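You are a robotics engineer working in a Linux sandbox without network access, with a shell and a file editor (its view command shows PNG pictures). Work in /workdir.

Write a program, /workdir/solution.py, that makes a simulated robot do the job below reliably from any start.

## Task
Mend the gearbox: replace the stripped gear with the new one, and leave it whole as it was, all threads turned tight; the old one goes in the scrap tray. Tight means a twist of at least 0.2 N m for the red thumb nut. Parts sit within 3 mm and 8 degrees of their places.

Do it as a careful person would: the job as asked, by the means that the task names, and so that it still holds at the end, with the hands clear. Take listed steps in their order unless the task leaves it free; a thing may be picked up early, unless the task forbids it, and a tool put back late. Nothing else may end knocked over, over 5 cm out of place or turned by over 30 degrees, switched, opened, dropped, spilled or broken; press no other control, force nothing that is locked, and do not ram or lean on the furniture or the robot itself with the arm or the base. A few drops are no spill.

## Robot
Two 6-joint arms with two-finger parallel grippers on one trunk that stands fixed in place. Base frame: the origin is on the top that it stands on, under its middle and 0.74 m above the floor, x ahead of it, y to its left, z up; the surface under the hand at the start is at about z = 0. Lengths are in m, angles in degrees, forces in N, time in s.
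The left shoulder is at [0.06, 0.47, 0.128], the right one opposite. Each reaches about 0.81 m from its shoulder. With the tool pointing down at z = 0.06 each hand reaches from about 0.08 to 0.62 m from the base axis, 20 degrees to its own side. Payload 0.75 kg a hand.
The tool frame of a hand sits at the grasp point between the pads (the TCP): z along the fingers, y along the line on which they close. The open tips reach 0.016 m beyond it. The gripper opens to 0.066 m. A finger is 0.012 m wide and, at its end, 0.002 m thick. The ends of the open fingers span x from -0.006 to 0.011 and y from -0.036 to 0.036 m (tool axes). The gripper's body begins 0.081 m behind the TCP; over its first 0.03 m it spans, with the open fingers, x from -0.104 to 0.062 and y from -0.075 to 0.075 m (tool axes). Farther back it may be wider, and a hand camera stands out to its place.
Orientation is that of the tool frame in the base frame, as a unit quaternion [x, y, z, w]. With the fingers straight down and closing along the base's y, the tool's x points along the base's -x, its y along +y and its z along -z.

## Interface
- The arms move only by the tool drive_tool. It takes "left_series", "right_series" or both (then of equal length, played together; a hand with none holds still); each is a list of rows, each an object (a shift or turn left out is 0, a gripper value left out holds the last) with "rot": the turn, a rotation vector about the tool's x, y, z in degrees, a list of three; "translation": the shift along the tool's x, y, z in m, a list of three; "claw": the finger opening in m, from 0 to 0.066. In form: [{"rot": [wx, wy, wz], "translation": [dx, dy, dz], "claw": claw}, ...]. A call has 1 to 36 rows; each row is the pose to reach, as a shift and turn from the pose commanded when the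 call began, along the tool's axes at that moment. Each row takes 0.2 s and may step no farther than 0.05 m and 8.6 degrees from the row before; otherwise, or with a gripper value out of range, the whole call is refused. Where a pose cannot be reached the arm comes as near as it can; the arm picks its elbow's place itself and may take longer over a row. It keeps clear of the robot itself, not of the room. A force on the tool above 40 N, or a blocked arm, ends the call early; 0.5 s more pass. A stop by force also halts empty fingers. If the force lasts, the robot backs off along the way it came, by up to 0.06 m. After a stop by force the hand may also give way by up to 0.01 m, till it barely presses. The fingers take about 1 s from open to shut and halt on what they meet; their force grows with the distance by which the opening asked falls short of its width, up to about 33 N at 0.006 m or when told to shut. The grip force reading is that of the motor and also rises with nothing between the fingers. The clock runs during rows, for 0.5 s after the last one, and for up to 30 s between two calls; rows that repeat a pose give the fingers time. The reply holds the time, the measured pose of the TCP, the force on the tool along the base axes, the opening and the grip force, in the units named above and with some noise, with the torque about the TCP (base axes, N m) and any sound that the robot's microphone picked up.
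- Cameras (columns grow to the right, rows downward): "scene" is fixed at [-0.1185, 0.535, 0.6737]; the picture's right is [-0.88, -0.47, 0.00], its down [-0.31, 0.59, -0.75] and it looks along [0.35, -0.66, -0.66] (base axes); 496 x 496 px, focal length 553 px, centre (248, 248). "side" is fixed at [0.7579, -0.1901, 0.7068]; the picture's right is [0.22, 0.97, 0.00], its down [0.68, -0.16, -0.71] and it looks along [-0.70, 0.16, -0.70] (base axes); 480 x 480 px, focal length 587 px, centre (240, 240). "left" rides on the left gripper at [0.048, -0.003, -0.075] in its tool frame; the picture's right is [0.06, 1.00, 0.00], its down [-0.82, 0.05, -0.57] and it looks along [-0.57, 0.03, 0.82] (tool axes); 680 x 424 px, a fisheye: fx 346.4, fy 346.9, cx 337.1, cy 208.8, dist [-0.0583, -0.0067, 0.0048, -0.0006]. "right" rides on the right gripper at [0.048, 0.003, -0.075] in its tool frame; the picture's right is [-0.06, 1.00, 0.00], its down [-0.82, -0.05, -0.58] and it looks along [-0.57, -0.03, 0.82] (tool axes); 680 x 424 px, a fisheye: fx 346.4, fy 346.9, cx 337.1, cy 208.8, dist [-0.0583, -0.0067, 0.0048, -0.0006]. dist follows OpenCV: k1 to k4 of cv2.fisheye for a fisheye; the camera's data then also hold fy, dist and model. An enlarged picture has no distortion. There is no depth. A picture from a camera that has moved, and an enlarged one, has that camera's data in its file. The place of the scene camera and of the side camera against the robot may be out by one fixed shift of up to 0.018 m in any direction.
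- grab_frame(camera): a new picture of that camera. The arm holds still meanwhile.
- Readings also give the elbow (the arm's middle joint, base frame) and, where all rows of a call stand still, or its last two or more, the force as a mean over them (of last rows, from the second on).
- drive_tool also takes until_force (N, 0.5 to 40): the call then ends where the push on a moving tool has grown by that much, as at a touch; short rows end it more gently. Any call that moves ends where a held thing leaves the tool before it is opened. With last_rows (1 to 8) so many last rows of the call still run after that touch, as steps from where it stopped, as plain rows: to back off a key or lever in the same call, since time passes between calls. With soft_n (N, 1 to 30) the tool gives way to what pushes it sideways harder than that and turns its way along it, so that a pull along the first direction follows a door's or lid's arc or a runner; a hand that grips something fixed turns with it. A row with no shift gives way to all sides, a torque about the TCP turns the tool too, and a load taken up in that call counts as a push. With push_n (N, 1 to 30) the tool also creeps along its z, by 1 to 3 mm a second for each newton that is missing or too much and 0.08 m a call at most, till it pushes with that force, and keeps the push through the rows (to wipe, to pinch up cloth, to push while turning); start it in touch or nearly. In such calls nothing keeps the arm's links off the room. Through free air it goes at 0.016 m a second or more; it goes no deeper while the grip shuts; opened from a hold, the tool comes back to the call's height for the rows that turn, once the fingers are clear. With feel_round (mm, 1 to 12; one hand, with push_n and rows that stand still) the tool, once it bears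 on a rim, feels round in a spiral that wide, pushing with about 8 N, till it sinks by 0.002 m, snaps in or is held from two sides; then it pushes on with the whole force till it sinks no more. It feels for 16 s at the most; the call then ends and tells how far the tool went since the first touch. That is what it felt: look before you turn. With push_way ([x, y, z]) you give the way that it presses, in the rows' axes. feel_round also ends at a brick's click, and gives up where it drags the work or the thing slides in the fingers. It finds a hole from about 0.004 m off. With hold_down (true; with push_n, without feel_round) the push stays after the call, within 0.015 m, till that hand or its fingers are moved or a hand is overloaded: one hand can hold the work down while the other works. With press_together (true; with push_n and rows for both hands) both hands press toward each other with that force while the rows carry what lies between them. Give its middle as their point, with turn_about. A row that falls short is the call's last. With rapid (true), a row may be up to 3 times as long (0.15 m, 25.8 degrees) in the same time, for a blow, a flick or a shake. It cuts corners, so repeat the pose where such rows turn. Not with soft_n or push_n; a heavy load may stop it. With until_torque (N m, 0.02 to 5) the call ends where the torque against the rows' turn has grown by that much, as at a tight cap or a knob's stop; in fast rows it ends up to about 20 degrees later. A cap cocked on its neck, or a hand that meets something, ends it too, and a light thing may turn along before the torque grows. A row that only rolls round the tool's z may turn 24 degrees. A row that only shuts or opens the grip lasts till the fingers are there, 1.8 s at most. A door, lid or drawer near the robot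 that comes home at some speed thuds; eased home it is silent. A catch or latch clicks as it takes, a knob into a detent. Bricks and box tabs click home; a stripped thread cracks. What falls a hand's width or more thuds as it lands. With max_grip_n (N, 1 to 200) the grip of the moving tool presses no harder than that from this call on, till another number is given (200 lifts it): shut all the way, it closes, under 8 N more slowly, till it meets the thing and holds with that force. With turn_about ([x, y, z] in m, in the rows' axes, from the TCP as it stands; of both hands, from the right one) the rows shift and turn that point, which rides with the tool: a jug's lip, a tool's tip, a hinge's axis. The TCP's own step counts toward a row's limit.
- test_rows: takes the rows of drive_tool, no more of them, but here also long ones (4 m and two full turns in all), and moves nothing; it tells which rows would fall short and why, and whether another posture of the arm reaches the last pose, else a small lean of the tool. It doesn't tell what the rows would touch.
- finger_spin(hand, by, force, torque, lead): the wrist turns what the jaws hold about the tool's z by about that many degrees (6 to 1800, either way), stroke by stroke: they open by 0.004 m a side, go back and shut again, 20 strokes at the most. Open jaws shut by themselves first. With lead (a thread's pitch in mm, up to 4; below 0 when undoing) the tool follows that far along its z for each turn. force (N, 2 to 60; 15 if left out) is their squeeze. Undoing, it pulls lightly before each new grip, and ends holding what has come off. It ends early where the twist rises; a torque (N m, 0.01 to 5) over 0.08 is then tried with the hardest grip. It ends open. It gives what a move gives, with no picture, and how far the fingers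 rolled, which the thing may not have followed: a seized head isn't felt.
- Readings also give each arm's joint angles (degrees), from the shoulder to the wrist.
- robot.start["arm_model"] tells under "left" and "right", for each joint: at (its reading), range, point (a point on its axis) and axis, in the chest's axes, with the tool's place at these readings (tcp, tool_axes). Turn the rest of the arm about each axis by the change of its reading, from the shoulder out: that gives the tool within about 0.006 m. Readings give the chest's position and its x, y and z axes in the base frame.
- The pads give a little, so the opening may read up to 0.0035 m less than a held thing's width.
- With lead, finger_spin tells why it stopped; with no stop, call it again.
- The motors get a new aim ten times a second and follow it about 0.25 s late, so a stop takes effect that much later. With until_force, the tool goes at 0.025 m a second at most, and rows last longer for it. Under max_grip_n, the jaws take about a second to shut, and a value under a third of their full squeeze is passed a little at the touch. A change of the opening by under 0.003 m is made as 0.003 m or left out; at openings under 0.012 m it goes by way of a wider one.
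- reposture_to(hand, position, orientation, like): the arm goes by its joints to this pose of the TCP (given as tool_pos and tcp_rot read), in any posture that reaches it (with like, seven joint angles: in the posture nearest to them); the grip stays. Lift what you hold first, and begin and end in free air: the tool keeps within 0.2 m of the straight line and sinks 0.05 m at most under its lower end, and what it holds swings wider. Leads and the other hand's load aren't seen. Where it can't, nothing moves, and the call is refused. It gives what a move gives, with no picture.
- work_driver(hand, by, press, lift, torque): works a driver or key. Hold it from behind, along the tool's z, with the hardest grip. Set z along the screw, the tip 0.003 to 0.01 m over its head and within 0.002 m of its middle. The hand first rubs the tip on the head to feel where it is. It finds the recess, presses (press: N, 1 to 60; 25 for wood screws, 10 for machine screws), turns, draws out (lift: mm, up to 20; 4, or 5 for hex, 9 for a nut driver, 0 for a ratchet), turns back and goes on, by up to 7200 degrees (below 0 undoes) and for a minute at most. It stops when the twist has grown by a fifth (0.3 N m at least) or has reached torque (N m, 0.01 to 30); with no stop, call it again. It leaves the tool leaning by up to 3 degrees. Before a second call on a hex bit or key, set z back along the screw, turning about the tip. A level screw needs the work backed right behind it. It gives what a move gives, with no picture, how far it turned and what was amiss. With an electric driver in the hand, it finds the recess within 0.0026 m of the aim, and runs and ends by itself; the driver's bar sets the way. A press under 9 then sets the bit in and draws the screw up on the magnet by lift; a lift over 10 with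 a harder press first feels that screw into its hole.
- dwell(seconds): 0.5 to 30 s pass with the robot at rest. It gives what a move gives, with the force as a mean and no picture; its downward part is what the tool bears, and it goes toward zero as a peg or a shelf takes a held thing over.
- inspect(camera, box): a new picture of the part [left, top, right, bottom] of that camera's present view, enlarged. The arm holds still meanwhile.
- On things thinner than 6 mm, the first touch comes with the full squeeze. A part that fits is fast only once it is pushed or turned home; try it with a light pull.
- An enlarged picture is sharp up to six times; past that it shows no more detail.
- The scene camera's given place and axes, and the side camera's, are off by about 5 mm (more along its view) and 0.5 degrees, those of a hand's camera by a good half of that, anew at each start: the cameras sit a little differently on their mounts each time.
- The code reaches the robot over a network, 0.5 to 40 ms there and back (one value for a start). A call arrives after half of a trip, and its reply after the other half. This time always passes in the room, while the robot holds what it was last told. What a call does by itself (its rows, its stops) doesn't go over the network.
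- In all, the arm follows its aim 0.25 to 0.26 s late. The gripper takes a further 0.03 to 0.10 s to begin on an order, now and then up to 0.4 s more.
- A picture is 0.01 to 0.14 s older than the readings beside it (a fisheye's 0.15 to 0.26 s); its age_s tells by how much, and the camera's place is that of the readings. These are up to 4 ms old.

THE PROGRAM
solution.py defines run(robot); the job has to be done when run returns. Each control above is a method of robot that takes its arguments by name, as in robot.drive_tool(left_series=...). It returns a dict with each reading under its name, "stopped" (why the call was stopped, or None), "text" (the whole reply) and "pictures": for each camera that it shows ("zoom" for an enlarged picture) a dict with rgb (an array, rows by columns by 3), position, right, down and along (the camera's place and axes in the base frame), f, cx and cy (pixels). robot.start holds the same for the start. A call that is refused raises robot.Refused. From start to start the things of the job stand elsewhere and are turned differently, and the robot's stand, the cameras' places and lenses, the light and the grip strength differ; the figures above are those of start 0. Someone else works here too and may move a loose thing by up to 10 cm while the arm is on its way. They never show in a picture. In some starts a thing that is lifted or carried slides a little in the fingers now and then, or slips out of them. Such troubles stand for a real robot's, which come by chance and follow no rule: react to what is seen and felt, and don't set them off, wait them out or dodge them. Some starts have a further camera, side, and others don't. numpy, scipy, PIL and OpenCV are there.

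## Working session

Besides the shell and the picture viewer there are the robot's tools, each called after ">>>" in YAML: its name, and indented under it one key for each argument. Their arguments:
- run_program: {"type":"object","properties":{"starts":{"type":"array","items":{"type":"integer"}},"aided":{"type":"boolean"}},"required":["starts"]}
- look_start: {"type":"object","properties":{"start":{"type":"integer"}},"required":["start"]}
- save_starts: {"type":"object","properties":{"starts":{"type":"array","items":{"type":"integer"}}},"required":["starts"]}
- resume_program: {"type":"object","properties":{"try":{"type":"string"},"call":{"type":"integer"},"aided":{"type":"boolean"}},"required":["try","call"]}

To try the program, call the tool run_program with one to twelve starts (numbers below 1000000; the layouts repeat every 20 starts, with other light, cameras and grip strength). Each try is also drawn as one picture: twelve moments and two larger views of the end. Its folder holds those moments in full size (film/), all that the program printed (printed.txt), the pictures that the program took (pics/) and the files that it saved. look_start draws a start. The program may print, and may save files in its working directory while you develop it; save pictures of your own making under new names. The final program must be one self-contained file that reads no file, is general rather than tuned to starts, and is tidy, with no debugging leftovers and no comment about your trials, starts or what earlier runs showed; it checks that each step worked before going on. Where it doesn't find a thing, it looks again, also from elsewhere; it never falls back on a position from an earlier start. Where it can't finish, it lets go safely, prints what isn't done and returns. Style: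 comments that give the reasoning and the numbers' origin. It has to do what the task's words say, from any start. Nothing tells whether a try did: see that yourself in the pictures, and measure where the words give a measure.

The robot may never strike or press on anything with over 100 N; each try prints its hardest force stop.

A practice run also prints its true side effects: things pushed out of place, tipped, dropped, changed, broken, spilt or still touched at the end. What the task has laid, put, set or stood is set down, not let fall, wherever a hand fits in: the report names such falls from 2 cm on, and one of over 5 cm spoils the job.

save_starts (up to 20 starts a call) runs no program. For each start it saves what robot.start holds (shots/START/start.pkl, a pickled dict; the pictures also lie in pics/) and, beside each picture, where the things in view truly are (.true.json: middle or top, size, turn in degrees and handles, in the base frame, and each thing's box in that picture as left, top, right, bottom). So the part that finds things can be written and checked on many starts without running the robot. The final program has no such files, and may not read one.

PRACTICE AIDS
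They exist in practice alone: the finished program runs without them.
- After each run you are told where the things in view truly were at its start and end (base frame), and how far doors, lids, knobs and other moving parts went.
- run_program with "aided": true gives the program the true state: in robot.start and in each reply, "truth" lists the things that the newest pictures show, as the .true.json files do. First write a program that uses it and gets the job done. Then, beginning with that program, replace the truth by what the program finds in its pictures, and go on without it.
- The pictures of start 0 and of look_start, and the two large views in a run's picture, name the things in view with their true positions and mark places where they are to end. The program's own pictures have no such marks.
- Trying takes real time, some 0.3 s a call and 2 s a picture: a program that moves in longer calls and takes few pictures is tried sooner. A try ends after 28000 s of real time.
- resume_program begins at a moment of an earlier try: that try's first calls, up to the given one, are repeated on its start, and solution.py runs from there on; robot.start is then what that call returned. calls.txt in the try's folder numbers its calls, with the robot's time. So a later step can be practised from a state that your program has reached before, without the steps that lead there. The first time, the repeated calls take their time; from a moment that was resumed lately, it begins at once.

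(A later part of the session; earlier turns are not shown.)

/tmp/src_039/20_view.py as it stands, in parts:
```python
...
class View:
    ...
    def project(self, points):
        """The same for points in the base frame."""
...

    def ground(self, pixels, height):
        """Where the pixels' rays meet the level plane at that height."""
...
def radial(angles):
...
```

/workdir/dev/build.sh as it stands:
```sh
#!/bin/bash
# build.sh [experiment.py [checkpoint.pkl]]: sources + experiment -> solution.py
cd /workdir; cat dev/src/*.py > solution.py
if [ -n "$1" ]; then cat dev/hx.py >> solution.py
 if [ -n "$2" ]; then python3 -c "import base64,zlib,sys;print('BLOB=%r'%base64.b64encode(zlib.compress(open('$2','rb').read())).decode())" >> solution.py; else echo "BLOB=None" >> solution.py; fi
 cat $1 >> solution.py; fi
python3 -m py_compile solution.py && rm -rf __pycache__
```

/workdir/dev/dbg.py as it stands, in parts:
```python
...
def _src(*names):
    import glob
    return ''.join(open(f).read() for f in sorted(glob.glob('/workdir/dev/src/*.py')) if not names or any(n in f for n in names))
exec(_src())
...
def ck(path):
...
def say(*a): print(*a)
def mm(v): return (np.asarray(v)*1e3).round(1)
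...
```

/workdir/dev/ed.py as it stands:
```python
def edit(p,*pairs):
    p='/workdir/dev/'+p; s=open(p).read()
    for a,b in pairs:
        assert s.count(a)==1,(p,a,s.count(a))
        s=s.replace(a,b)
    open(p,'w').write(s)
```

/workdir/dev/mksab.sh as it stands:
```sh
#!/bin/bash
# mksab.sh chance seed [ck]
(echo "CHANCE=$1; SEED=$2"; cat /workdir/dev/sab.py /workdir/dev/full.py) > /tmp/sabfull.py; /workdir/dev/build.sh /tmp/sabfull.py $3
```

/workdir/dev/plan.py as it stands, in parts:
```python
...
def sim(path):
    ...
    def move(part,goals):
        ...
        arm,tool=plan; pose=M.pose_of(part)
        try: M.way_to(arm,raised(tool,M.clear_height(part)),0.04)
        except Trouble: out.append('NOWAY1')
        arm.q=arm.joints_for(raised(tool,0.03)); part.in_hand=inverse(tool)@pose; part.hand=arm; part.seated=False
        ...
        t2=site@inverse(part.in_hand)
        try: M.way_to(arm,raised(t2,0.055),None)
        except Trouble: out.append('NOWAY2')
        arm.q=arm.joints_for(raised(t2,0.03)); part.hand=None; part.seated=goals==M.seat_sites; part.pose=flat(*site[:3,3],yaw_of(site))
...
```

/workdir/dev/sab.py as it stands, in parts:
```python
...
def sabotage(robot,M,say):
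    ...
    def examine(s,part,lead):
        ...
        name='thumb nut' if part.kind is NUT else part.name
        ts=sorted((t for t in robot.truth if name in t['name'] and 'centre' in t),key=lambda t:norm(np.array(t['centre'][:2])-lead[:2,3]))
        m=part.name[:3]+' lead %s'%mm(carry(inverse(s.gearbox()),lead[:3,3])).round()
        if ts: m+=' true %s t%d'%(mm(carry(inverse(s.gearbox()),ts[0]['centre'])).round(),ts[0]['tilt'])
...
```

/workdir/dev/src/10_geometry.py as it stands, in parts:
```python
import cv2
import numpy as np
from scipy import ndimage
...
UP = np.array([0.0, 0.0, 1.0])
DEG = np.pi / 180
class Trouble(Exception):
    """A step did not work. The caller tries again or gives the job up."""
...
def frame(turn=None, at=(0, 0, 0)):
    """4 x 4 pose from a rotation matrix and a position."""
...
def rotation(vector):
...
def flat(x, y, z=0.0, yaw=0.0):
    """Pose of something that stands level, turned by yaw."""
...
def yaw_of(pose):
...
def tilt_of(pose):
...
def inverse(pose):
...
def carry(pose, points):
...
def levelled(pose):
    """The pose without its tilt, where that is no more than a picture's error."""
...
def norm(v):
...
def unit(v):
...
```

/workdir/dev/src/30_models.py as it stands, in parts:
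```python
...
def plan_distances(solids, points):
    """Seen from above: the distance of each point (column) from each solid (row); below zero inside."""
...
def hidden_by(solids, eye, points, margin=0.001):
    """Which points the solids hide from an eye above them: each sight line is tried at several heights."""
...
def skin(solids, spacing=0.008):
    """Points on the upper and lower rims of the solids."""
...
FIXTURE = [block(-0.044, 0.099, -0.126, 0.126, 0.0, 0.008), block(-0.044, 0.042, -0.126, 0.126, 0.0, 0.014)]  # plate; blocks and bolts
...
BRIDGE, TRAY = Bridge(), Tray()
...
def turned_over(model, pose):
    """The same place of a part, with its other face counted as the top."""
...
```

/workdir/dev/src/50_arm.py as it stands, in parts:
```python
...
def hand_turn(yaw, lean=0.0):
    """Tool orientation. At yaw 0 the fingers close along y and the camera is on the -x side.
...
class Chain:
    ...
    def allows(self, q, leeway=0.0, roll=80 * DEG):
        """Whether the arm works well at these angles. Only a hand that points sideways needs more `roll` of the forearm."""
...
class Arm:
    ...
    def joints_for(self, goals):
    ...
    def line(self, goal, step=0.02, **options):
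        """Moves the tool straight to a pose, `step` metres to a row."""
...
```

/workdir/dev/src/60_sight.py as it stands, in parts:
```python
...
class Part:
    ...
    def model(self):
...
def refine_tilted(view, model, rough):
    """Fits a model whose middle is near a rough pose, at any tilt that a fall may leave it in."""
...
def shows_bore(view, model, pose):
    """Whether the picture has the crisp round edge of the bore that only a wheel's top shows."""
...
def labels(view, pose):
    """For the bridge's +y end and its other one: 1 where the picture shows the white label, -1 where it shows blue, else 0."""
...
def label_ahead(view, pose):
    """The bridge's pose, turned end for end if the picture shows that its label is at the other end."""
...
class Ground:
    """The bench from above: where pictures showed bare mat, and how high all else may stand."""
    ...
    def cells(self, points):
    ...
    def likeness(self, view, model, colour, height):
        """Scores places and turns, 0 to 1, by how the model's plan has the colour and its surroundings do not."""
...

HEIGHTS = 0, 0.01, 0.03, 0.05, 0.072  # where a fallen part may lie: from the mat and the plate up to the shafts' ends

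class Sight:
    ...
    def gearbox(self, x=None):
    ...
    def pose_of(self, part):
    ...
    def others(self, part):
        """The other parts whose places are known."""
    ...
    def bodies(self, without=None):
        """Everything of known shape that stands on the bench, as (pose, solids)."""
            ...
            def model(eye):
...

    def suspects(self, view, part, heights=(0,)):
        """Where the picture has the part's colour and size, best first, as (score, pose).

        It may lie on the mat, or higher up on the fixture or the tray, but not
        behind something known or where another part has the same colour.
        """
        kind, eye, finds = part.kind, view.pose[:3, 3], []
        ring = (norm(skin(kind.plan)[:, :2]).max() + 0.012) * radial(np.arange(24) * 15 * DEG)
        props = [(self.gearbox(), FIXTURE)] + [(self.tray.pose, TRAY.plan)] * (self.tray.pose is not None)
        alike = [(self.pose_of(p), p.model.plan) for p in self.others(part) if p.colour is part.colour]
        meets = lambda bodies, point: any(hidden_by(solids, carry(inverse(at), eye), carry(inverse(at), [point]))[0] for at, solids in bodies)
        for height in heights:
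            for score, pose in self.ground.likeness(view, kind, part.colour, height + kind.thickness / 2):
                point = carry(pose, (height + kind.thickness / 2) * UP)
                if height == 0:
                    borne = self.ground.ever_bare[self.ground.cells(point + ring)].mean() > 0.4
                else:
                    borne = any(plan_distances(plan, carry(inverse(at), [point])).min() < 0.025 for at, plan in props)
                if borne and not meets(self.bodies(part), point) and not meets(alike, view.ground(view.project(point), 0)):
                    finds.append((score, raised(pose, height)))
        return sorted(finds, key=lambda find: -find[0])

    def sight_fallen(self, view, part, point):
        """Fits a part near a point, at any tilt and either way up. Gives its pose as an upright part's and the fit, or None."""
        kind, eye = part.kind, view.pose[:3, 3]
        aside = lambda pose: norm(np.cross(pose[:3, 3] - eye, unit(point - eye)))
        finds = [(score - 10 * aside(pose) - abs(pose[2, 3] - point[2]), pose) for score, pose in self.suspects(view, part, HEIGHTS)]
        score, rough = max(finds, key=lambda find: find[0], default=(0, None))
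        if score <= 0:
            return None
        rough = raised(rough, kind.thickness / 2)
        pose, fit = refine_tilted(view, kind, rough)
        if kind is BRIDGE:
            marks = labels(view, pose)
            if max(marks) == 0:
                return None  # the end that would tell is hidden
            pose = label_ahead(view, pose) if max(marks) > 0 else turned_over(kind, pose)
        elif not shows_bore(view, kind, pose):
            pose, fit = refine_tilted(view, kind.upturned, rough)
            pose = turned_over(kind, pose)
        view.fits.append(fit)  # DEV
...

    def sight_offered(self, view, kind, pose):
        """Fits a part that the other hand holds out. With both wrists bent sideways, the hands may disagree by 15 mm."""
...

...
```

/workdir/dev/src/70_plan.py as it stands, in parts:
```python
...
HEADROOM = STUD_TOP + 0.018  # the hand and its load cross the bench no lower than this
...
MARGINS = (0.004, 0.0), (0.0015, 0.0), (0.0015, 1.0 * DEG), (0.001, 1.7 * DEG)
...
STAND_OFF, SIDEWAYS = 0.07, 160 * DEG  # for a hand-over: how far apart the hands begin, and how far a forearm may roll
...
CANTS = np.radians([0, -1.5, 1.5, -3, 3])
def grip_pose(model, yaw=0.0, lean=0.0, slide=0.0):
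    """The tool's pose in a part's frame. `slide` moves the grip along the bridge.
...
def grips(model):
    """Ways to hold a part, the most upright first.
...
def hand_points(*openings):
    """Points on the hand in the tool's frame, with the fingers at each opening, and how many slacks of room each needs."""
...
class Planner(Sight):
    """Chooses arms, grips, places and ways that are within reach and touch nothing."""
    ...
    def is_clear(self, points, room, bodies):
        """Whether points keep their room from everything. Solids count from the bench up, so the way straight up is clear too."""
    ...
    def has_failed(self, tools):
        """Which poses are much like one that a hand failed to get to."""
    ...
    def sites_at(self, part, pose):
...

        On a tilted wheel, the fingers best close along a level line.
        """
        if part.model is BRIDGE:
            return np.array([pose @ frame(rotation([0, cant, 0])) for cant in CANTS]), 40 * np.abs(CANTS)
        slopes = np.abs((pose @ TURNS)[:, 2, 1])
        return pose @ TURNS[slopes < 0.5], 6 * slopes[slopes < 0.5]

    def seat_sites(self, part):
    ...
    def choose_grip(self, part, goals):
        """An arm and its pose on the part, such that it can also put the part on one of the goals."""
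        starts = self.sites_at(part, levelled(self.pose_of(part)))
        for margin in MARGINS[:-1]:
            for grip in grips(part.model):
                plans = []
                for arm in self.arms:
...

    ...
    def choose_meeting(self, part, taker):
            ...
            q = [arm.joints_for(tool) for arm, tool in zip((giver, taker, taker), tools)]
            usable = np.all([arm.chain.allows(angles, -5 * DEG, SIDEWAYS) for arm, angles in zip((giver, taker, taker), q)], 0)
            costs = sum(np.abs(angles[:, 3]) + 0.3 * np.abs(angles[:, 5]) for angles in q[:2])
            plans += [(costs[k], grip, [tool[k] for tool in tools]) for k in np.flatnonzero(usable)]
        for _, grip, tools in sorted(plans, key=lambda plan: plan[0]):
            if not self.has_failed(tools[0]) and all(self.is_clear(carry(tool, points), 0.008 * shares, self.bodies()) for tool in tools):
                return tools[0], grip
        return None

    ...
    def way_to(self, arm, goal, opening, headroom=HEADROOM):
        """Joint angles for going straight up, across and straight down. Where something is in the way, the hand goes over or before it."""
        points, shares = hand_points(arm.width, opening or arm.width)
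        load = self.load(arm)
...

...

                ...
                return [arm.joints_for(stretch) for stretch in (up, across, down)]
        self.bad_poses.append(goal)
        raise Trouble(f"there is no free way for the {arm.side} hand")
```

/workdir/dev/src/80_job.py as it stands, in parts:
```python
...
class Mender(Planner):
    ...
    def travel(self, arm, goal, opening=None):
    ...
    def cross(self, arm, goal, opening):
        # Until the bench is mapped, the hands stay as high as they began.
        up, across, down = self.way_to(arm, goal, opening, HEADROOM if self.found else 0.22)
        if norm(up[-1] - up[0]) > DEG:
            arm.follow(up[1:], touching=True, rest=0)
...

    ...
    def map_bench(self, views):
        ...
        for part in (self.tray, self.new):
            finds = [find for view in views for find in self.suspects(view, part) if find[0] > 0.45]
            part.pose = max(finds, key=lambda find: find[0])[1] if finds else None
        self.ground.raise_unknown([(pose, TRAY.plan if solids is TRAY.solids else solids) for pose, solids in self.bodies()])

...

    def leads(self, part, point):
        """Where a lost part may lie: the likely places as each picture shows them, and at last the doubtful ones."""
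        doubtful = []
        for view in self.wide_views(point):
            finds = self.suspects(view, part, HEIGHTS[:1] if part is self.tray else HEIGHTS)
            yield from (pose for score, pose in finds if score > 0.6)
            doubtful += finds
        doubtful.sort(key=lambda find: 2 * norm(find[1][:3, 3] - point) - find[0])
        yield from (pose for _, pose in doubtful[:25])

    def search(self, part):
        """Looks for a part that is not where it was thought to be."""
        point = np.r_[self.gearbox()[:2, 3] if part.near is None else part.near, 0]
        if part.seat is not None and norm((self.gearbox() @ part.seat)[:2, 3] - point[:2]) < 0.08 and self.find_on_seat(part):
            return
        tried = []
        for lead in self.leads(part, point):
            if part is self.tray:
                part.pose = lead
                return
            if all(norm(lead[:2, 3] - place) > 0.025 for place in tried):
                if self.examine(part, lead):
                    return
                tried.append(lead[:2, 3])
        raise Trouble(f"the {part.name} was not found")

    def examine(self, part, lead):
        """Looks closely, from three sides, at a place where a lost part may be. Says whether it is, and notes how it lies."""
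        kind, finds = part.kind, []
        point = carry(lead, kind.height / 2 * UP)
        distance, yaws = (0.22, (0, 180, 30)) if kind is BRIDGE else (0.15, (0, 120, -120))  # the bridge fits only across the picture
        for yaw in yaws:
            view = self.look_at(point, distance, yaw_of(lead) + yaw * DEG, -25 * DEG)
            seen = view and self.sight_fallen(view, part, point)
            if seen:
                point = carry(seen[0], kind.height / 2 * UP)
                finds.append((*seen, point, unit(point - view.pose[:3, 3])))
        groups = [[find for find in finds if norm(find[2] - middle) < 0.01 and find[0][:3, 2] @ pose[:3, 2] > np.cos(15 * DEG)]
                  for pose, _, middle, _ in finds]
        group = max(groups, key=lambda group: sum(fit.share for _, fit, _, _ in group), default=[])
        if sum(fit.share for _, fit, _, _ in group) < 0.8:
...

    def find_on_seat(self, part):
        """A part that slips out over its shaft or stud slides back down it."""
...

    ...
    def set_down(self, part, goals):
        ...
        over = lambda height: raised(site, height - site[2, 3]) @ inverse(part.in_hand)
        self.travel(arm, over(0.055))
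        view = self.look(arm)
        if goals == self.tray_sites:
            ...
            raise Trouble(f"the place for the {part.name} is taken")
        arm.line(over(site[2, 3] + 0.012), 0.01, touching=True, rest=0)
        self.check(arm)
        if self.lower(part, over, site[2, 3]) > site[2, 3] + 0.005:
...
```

View /tmp/m.png

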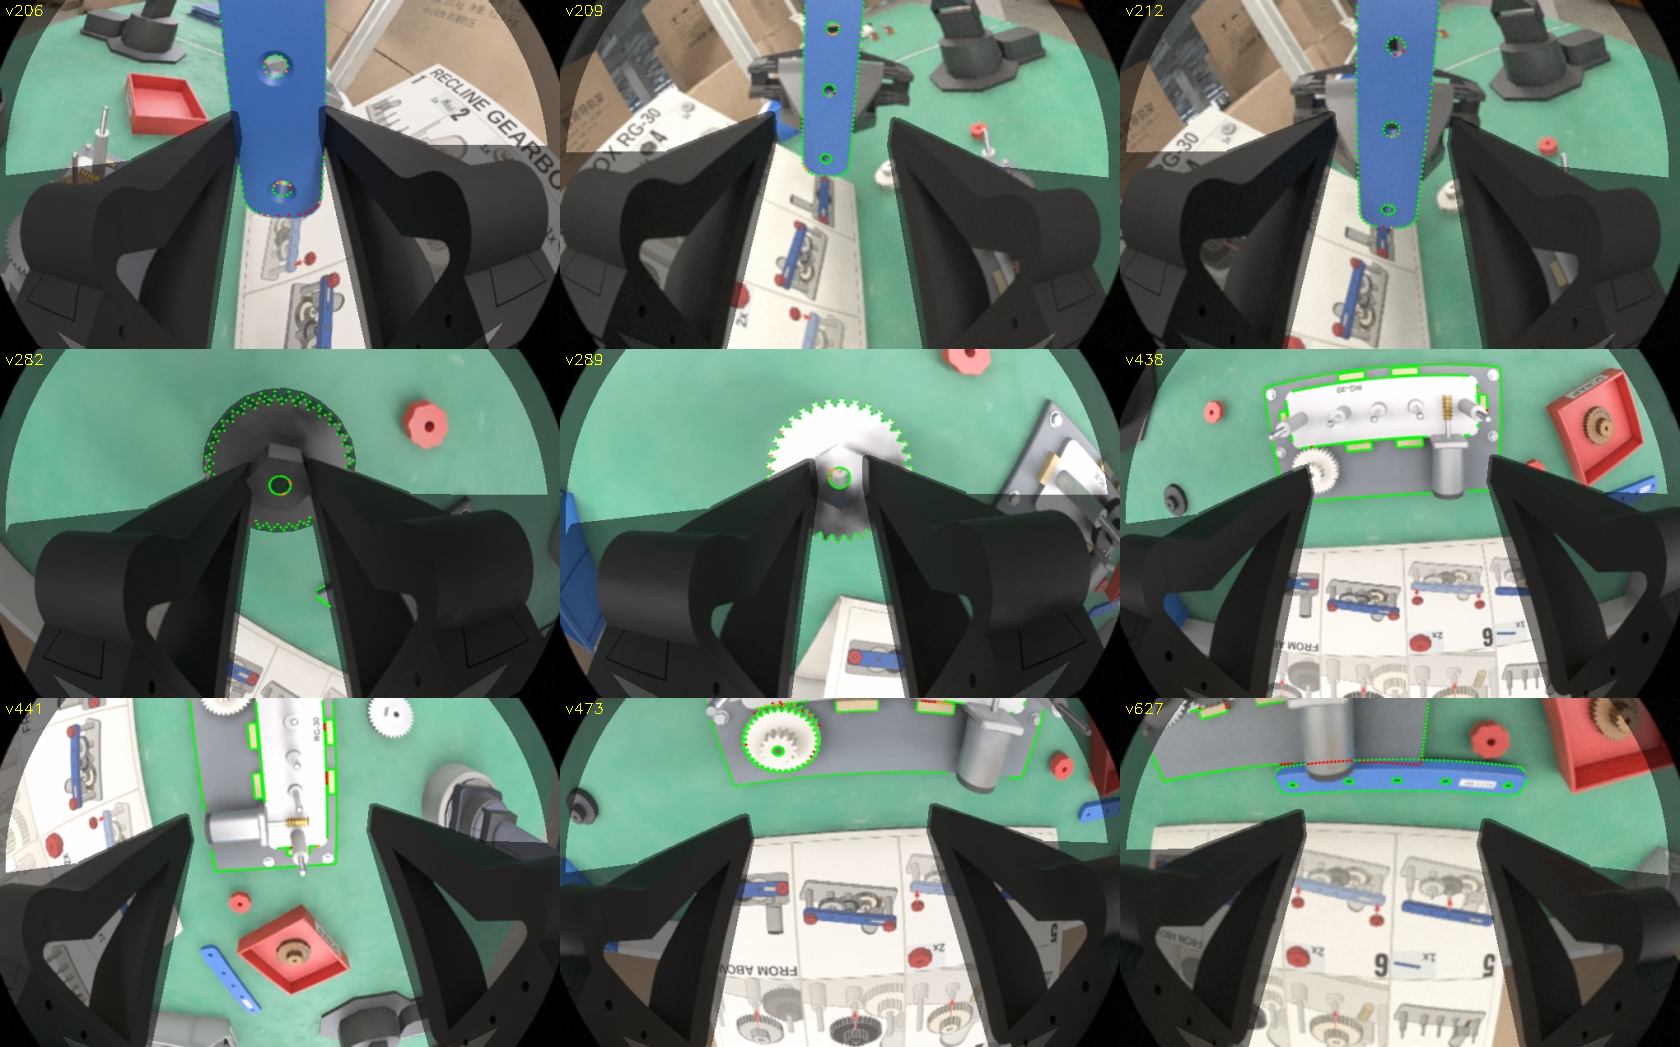

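```bash
cd /workdir/dev; cat > /tmp/e.py <<'E'
import sys; sys.path.insert(0,'/workdir/dev')
from ed import edit
edit('src/10_geometry.py',('import cv2\n','from collections import namedtuple\n\nimport cv2\n'))
s=open('/workdir/dev/src/60_sight.py').read()
a=s.index('    def suspects('); b=s.index('    def sight_offered')
s=s[:a]+'''    def suspects(self, view, part, heights=(0,)):
        """Finds, best first, of the part's colour and size.

        It may lie on the mat, or higher up on the fixture or the tray, but not
        behind something known or where another part has the same colour.
        """
        kind, eye, finds = part.kind, view.pose[:3, 3], []
        ring = (norm(skin(kind.plan)[:, :2]).max() + 0.012) * radial(np.arange(24) * 15 * DEG)
        props = [(self.gearbox(), FIXTURE)] + [(self.tray.pose, TRAY.plan)] * (self.tray.pose is not None)
        alike = [(self.pose_of(p), p.model.plan) for p in self.others(part) if p.colour is part.colour]

        def behind(bodies, point):
            return any(hidden_by(solids, carry(inverse(at), eye), carry(inverse(at), [point]))[0] for at, solids in bodies)

        for height in heights:
            for score, pose in self.ground.likeness(view, kind, part.colour, height + kind.thickness / 2):
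                middle = carry(pose, (height + kind.thickness / 2) * UP)
                if height == 0:
                    borne = self.ground.ever_bare[self.ground.cells(middle + ring)].mean() > 0.4
                else:
                    borne = any(plan_distances(plan, carry(inverse(at), [middle])).min() < 0.025 for at, plan in props)
                if borne and not behind(self.bodies(part), middle) and not behind(alike, view.ground(view.project(middle), 0)):
                    finds.append(Find(score, raised(pose, height), middle, unit(middle - eye)))
        return sorted(finds, key=lambda find: -find.score)

    def same_suspect(self, view, part, lead):
        """The find in this picture that lies on an earlier one's line of sight, which settles its height. None if there is none."""
        merit = lambda find: find.score - 20 * norm(np.cross(find.middle - lead.middle, lead.sight))
        return max((find for find in self.suspects(view, part, HEIGHTS) if merit(find) > 0), key=merit, default=None)

    def sight_fallen(self, view, part, lead):
        """Fits a part near a find, at any tilt and either way up. Gives a find with its pose as an upright part's, or None."""
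        kind, rough = part.kind, frame(lead.pose[:3, :3], lead.middle)
        pose, fit = refine_tilted(view, kind, rough)
        if kind is BRIDGE:
            marks = labels(view, pose)
            if max(marks) == 0:
                return None  # the end that would tell is hidden
            pose = label_ahead(view, pose) if max(marks) > 0 else turned_over(kind, pose)
        elif not shows_bore(view, kind, pose):
            pose, fit = refine_tilted(view, kind.upturned, rough)
            pose = turned_over(kind, pose)
        view.fits.append(fit)  # DEV
        middle = carry(pose, kind.height / 2 * UP)
        say("   fallen", round(lead.score, 2), round(fit.share, 2), fit.met, mm(middle), "tilt", round(tilt_of(pose) / DEG))  # DEV
        taken = any(norm(carry(self.pose_of(p), kind.height / 2 * UP) - middle) < 0.008 for p in self.others(part))
        sunk = middle[2] < kind.height / 2 - 0.005
        return None if fit.share < 0.55 or taken or sunk else Find(fit.share, pose, middle, unit(middle - view.pose[:3, 3]))

'''+s[b:]
open('/workdir/dev/src/60_sight.py','w').write(s)
edit('src/60_sight.py',('''HEIGHTS = 0,''','''# What one picture shows of a lost part: how surely (0 to 1), its pose, its middle, and the line of sight to that.
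Find = namedtuple("Find", "score pose middle sight")
HEIGHTS = 0,'''))
s=open('/workdir/dev/src/80_job.py').read()
a=s.index('    def leads('); b=s.index('    def find_on_seat')
s=s[:a]+'''    def leads(self, part, point):
        """Where a lost part may lie: the likely places as each picture shows them, and at last the doubtful ones."""
        doubtful = []
        for view in self.wide_views(point):
            finds = self.suspects(view, part, HEIGHTS[:1] if part is self.tray else HEIGHTS)
            yield from (find for find in finds if find.score > 0.6)
            doubtful += finds
        yield from sorted(doubtful, key=lambda find: 2 * norm(find.middle - point) - find.score)[:40]

    def search(self, part):
        """Looks for a part that is not where it was thought to be."""
        point = np.r_[self.gearbox()[:2, 3] if part.near is None else part.near, 0]
        if part.seat is not None and norm((self.gearbox() @ part.seat)[:2, 3] - point[:2]) < 0.08 and self.find_on_seat(part):
            return
        tried = []
        for lead in self.leads(part, point):
            if part is self.tray:
                part.pose = lead.pose
                return
            if all(norm(np.cross(lead.middle - old.middle, old.sight)) > 0.02 for old in tried):
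                if self.examine(part, lead):
                    return
                tried.append(lead)
        raise Trouble(f"the {part.name} was not found")

    def examine(self, part, lead):
        """Looks closely, from three sides, at a place where a lost part may be. Says whether it is, and notes how it lies."""
        kind, finds = part.kind, []
        distance, yaws = (0.22, (0, 180, 30)) if kind is BRIDGE else (0.15, (0, 120, -120))  # the bridge fits only across the picture
        for yaw in yaw_of(lead.pose) + np.radians(yaws):
            view = self.look_at(lead.middle, distance, yaw, -25 * DEG)
            match = view and (lead._replace(middle=finds[-1].middle) if finds else self.same_suspect(view, part, lead))
            if match:
                lead = match
                finds += filter(None, [self.sight_fallen(view, part, lead)])
        agree = lambda a, b: norm(a.middle - b.middle) < 0.01 and a.pose[:3, 2] @ b.pose[:3, 2] > np.cos(15 * DEG)
        support = lambda group: sum(find.score for find in group)
        group = max(([b for b in finds if agree(a, b)] for a in finds), key=support, default=[])
        if support(group) < 0.8:
            return False
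        # A picture tells a place three times as well across its line of sight as along it.
        weights = [np.eye(3) - 0.9 * np.outer(find.sight, find.sight) for find in group]
        middle = np.linalg.solve(sum(weights), sum(weight @ find.middle for weight, find in zip(weights, group)))
        pose = frame(max(group, key=lambda find: find.score).pose[:3, :3], middle) @ flat(0, 0, -kind.height / 2)
        part.upturned = tilt_of(pose) > 100 * DEG
        part.pose = levelled(turned_over(kind, pose) if part.upturned else pose)
        if tilt_of(part.pose) < DEG and part.pose[2, 3] < 0.003:
            part.pose[2, 3] = 0  # it lies flat on the mat
        return True

'''+s[b:]
open('/workdir/dev/src/80_job.py','w').write(s)
edit('src/80_job.py',
('''if find[0] > 0.45]
            part.pose = max(finds, key=lambda find: find[0])[1] if finds else None''','''if find.score > 0.45]
            part.pose = max(finds, key=lambda find: find.score).pose if finds else None'''),
('''        self.travel(arm, over(0.055))
''','''        self.travel(arm, over(0.1))  # from this high, the camera sees past the load to its place
'''),
('''        arm.line(over(site[2, 3] + 0.012), 0.01, touching=True, rest=0)
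''','''        arm.line(over(site[2, 3] + 0.04), rest=0)
        self.check(arm)
        arm.line(over(site[2, 3] + 0.012), 0.005, touching=True, rest=0)
'''))
edit('src/70_plan.py',
('''        for margin in MARGINS[:-1]:
            for grip in grips(part.model):
''','''        # A part that has fallen against something may have to be taken higher up.
        for lift, margin in [(0, margin) for margin in MARGINS[:-1]] + [(0.004, MARGINS[2])]:
            for grip in (raised(grip, lift) for grip in grips(part.model)):
'''))
edit('sab.py',("key=lambda t:norm(np.array(t['centre'][:2])-lead[:2,3])","key=lambda t:norm(np.array(t['centre'][:2])-lead.middle[:2])"),("lead[:3,3])).round()","lead.middle)).round()"))
E
python3 /tmp/e.py; export OMP_NUM_THREADS=1 OPENBLAS_NUM_THREADS=1; cat > /tmp/b.py <<'E'
exec(open('/workdir/dev/dbg.py').read())
M=ck('/workdir/runs/040_start42/ck_end.pkl'); p=M.bridge
t=time.time(); plan=M.choose_grip(p,M.seat_sites(p)); print(time.time()-t, plan and (plan[0].side, inverse(p.pose)@plan[1]))
# meeting feasibility
for name,part in (('bridge',M.bridge),('gear',M.output),('nut',M.nuts[0])):
  for arm in M.arms:
    o=[]
    for lean in (-40,-20,0,20,40):
      for slide in ((0,0.04) if name=='bridge' else (0,)):
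        part.upturned=True; part.hand=arm; part.seated=False; part.in_hand=inverse(grip_pose(part.model,np.pi/2,lean*DEG,slide)); taker=M.arms[arm is M.arms[0]]
        arm.q=arm.joints_for(frame(hand_turn(0.3,lean*DEG),(0.25,0.15*arm.sign,0.02))); arm.width=part.model.across
        taker.q=taker.joints_for(frame(hand_turn(0), taker.chain.shoulder + (0.2, -0.03 * taker.sign, 0.13))); M.bad_poses.clear()
        n=0
        while n<6:
            plan=M.choose_meeting(part,taker)
            if not plan: n='X'; break
            try:
                M.way_to(arm,plan[0],None)
                M.way_to(taker,turned_over(part.kind,plan[0]@part.in_hand)@plan[1]@frame(at=-STAND_OFF*UP),0.04); break
            except Trouble as t: n+=1; M.bad_poses.append(plan[0]); o.append(str(t)[-10:-5])
        o.append('%s:%s'%(n,plan and np.degrees(arm.joints_for(plan[0])[3:]).round().astype(int)))
        part.hand=None
    print(name,arm.side,*o)
E
timeout 500 python3 /tmp/b.py
```

```text
1.097545862197876 None
bridge left  left  left  left  left  left  left 6:[ -3  21 143]  left  left  left  left  left  left 6:[ 24  26 127] 0:[85 26 52] 0:[85 33 64] 0:[107  66   4] 0:[110  68  -2] 0:[ 84  73 -50] 0:[ 66  34 -78] 0:[  1  24 -42] 0:[  4  31 -45]
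bridge right 0:[  3  26 141] 0:[  9  21 133] 0:[90 27 51] 0:[98 29 41] 0:[125  48   1] 0:[129  50  -5] 0:[ 79  37 -90] 0:[ 71  30 -93] 0:[ -4  24 -31] 0:[  1  30 -37]
gear left  left  left  left  left  left  left 6:[  9  21 128] 0:[76 42 86] 0:[113  48 -67] 0:[ 82  58 -57] 0:[  1  24 -42]
gear right 0:[  3  26 141] 0:[82 43 85] 0:[119  49 -83] 0:[ 88  59 -58] 0:[ -4  24 -31]
nut left  left  left  left  left  left  left 6:[ 18  24 118] 0:[76 42 87] 0:[113  48 -66] 0:[ 79  52 -67] 0:[  0  24 -41]
nut right 0:[  7  24 136] 0:[81 43 85] 0:[119  49 -82] 0:[ 84  53 -69] 0:[  6  25 -42]
```

```bash
cd /workdir/dev; cat > /tmp/e.py <<'E'
import sys; sys.path.insert(0,'/workdir/dev')
from ed import edit
edit('src/70_plan.py',
('''            costs = sum(np.abs(angles[:, 3]) + 0.3 * np.abs(angles[:, 5]) for angles in q[:2])
''','''            # Little roll keeps the moves short, and a well bent wrist is far from where its two rolls fall into line.
            costs = sum(np.abs(angles) @ (0, 0, 0, 0.5, -1, 0.3) for angles in q[:2])
'''))
E
python3 /tmp/e.py; export OMP_NUM_THREADS=1 OPENBLAS_NUM_THREADS=1; timeout 500 python3 /tmp/b.py; cat > /tmp/c.py <<'E'
exec(open('/workdir/dev/dbg.py').read())
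M=ck('/workdir/runs/040_start42/ck_end.pkl'); p=M.bridge
print(inverse(M.gearbox())@p.pose)
points, shares = hand_points(0.03,0.042)
for yaw in (-90,90):
  for slide in (-0.06,0,0.06):
    for lean in (-20,0,20):
      tool=p.pose@raised(grip_pose(BRIDGE,yaw*DEG,lean*DEG,slide),0.004); P=carry(tool,points); room=0.0015*shares
      floor=M.ground.heights[M.ground.cells(P)]+np.maximum(room-0.005,-0.001); b=P[:,2]<floor
      print(yaw,slide,lean,[bool(a.chain.allows(a.joints_for(tool))) for a in M.arms],'floor',b.sum(),b.any() and (mm(points[b][0]),mm(P[b][0]),mm(floor[b][0])),[i for i,bd in enumerate(M.bodies(p)) if not Planner.is_clear(type('X',(),{'ground':Ground()}),P,room,[bd])] if (P[:,2]>-0.001).all() else 'under')
cv2.imwrite('/tmp/m.png',np.dstack([M.ground.heights*900,M.ground.ever_bare*150,M.ground.now_bare*60])[::-1,::-1].astype('uint8'))
E
python3 /tmp/c.py
```

```text
1.1610908508300781 None
bridge left  left  left  left  left  left  left 6:[ 86  94 153]  left  left  left  left  left  left 6:[ 78  89 144] 0:[76 43 86] 0:[85 33 64] 0:[107  66   4] 0:[110  68  -2] 0:[122  71  -3] 0:[123  73  -7] 0:[121 110  -5] 0:[110 109 -18]
bridge right 0:[  3  26 141] 0:[106 105 166] 0:[108  23  20] 0:[98 29 41] 0:[125  48   1] 0:[129  50  -5] 0:[127  71  -4] 0:[129  74  -8] 0:[139  93   0] 0:[115 109 -19]
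gear left  left  left  left  left  left  left 6:[ 78  90 146] 0:[ 83  58 122] 0:[113  48 -67] 0:[ 84  73 -50] 0:[ 78  90 -33]
gear right 0:[ 67  84 129] 0:[ 89  59 120] 0:[119  49 -68] 0:[ 89  74 -51] 0:[ 67  85 -49]
nut left  left  left  left  left  left  left 6:[ 83 100 154] 0:[ 83  58 122] 0:[113  48 -51] 0:[ 84  73 -49] 0:[ 69  87 -42]
nut right 0:[ 67  84 130] 0:[ 88  58 121] 0:[119  49 -53] 0:[ 89  74 -50] 0:[ 75  88 -43]
[[ 0.9438 -0.0654  0.3239  0.107 ]
 [ 0.0633  0.9978  0.017   0.1109]
 [-0.3243  0.0045  0.9459  0.0053]
 [ 0.      0.      0.      1.    ]]
-90 -0.06 -20 [True, False] floor 8 (array([ -16.,   75., -100.]), array([425.1,  26.7,  96.5]), np.float64(109.5)) [3]
-90 -0.06 0 [True, True] floor 10 (array([-16. ,  61.4, -70. ]), array([404.7, -14.7,  71. ]), np.float64(73.5)) [3]
-90 -0.06 20 [False, True] floor 11 (array([-16. ,  61.4, -70. ]), array([403.3, -42.2,  61.2]), np.float64(69.0)) [3]
-90 0 -20 [True, False] floor 8 (array([ -16.,   75., -100.]), array([421. ,  86.5,  96.8]), np.float64(100.5)) []
-90 0 0 [True, False] floor 8 (array([ -16.,   75., -100.]), array([423.2,  46.6,  95.2]), np.float64(105.0)) []
-90 0 20 [True, True] floor 9 (array([-16. ,  61.4, -70. ]), array([399.2,  17.7,  61.5]), np.float64(64.5)) []
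-90 0.06 -20 [True, False] floor 3 (array([-16.,  75., -70.]), array([408.5, 135.7,  70.3]), np.float64(78.0)) [5]
-90 0.06 0 [True, False] floor 8 (array([ -16.,   75., -100.]), array([419.2, 106.5,  95.5]), np.float64(100.5)) [5]
-90 0.06 20 [True, False] floor 8 (array([ -16.,   75., -100.]), array([417.8,  68.7,  84. ]), np.float64(96.0)) [5]
90 -0.06 -20 [False, True] floor 11 (array([ -16.,  -75., -100.]), array([427.8, -13.8,  96.3]), np.float64(114.0)) [3]
90 -0.06 0 [True, True] floor 10 (array([ -16.,  -75., -100.]), array([424.6,  26. ,  95.1]), np.float64(109.5)) [3]
90 -0.06 20 [True, False] floor 8 (array([ -16.,  -75., -100.]), array([418.2,  63.4,  83.9]), np.float64(96.0)) [3]
90 0 -20 [True, True] floor 9 (array([ -16.,  -75., -100.]), array([423.8,  46. ,  96.6]), np.float64(109.5)) []
90 0 0 [True, False] floor 8 (array([ -16.,  -75., -100.]), array([420.6,  85.9,  95.4]), np.float64(100.5)) []
90 0 20 [True, False] floor 8 (array([ -16.,  -75., -100.]), array([414.1, 123.2,  84.2]), np.float64(91.5)) []
90 0.06 -20 [True, False] floor 8 (array([ -16.,  -75., -100.]), array([419.7, 105.9,  96.9]), np.float64(100.5)) [5]
90 0.06 0 [True, False] floor 8 (array([ -16.,  -75., -100.]), array([416.5, 145.8,  95.6]), np.float64(96.0)) [5]
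90 0.06 20 [True, False] floor 4 (array([-16., -75., -70.]), array([401.6, 172.4,  57.8]), np.float64(64.5)) [5]
```

```bash
cd /workdir/dev; cat > /tmp/e.py <<'E'
import sys; sys.path.insert(0,'/workdir/dev')
from ed import edit
edit('src/70_plan.py',
('''        self.bad_poses.append(goal)
        raise Trouble(f"there is no free way for the {arm.side} hand")
''','''        return None
'''),
('''        """Joint angles for going straight up, across and straight down. Where something is in the way, the hand goes over or before it."""
''','''        """Joint angles for going straight up, across and straight down, or None.

        Where something is in the way, the hand goes over or before it.
        """
'''),
('''        for _, grip, tools in sorted(plans, key=lambda plan: plan[0]):
            if not self.has_failed(tools[0]) and all(self.is_clear(carry(tool, points), 0.008 * shares, self.bodies()) for tool in tools):
                return tools[0], grip
''','''        for _, grip, tools in sorted(plans, key=lambda plan: plan[0])[:60]:
            clear = all(self.is_clear(carry(tool, points), 0.008 * shares, self.bodies()) for tool in tools)
            if clear and self.way_to(giver, tools[0], None):
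                return tools[0], grip
'''),
('''            usable = np.all([arm.chain.allows(angles, -5 * DEG, SIDEWAYS) for arm, angles in zip((giver, taker, taker), q)], 0)
''','''            usable = np.all([arm.chain.allows(angles, -3 * DEG, SIDEWAYS) for arm, angles in zip((giver, taker, taker), q)], 0)
            usable &= ~self.has_failed(tools[0]) & ~self.has_failed(tools[2])
'''),
('''        On a tilted wheel, the fingers best close along a level line.
''','''        A tilted part has fallen against something. The pads may square such a
        bridge up, and on such a wheel they best close along a level line.
'''),
('''            return np.array([pose @ frame(rotation([0, cant, 0])) for cant in CANTS]), 40 * np.abs(CANTS)
''','''            cants = CANTS * (1 if tilt_of(pose) < DEG else 5)
            return np.array([pose @ frame(rotation([0, cant, 0])) for cant in cants]), 40 * np.abs(cants)
'''))
edit('src/80_job.py',
('''        up, across, down = self.way_to(arm, goal, opening, HEADROOM if self.found else 0.22)
''','''        way = self.way_to(arm, goal, opening, HEADROOM if self.found else 0.22)
        if way is None:
            self.bad_poses.append(goal)
            raise Trouble(f"there is no free way for the {arm.side} hand")
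        up, across, down = way
'''))
edit('plan.py',("        try: M.way_to(arm,raised(tool,M.clear_height(part)),0.04)\n        except Trouble: out.append('NOWAY1')","        if not M.way_to(arm,raised(tool,M.clear_height(part)),0.04): out.append('NOWAY1')"),
("        try: M.way_to(arm,raised(t2,0.055),None)\n        except Trouble: out.append('NOWAY2')","        if not M.way_to(arm,raised(t2,0.1),None): out.append('NOWAY2')"))
E
python3 /tmp/e.py; export OMP_NUM_THREADS=1 OPENBLAS_NUM_THREADS=1; timeout 500 python3 /tmp/b.py; cat /tmp/l | head -3; grep -c . /tmp/l
```

```text
0.18554091453552246 ('left', array([[-0.0227, -0.9914,  0.1285, -0.0022],
       [-0.9848,  0.    , -0.1736,  0.0259],
       [ 0.1722, -0.1305, -0.9764,  0.0167],
       [ 0.    ,  0.    ,  0.    ,  1.    ]]))
bridge left X:None X:None 0:[73 40 92] 0:[85 33 64] 0:[107  66   4] 0:[110  68  -2] 0:[122  71  -3] X:None X:None X:None
bridge right 0:[ 30  43 124] 0:[ 42  50 123] 0:[108  23  20] 0:[98 29 41] 0:[125  48   1] 0:[129  50  -5] 0:[127  71  -4] X:None X:None X:None
gear left X:None 0:[ 84  63 140] 0:[113  48 -67] 0:[ 83  63 -38] 0:[ 69  91 -34]
gear right 0:[ 67  79 138] 0:[ 85  59 128] 0:[119  49 -68] 0:[ 88  64 -40] 0:[ 67  80 -41]
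nut left X:None 0:[ 84  62 141] 0:[113  48 -51] 0:[ 83  63 -38] 0:[ 69  91 -33]
nut right 0:[ 67  79 138] 0:[ 84  59 129] 0:[119  49 -53] 0:[ 88  63 -39] 0:[ 67  80 -40]
runs/030_start22/ck_01.pkl
runs/030_start23/ck_01.pkl
runs/030_start24/ck_01.pkl
28
```

```bash
cd /workdir/dev; ./mksab.sh 0.5 1
```

```text
(no output)
```

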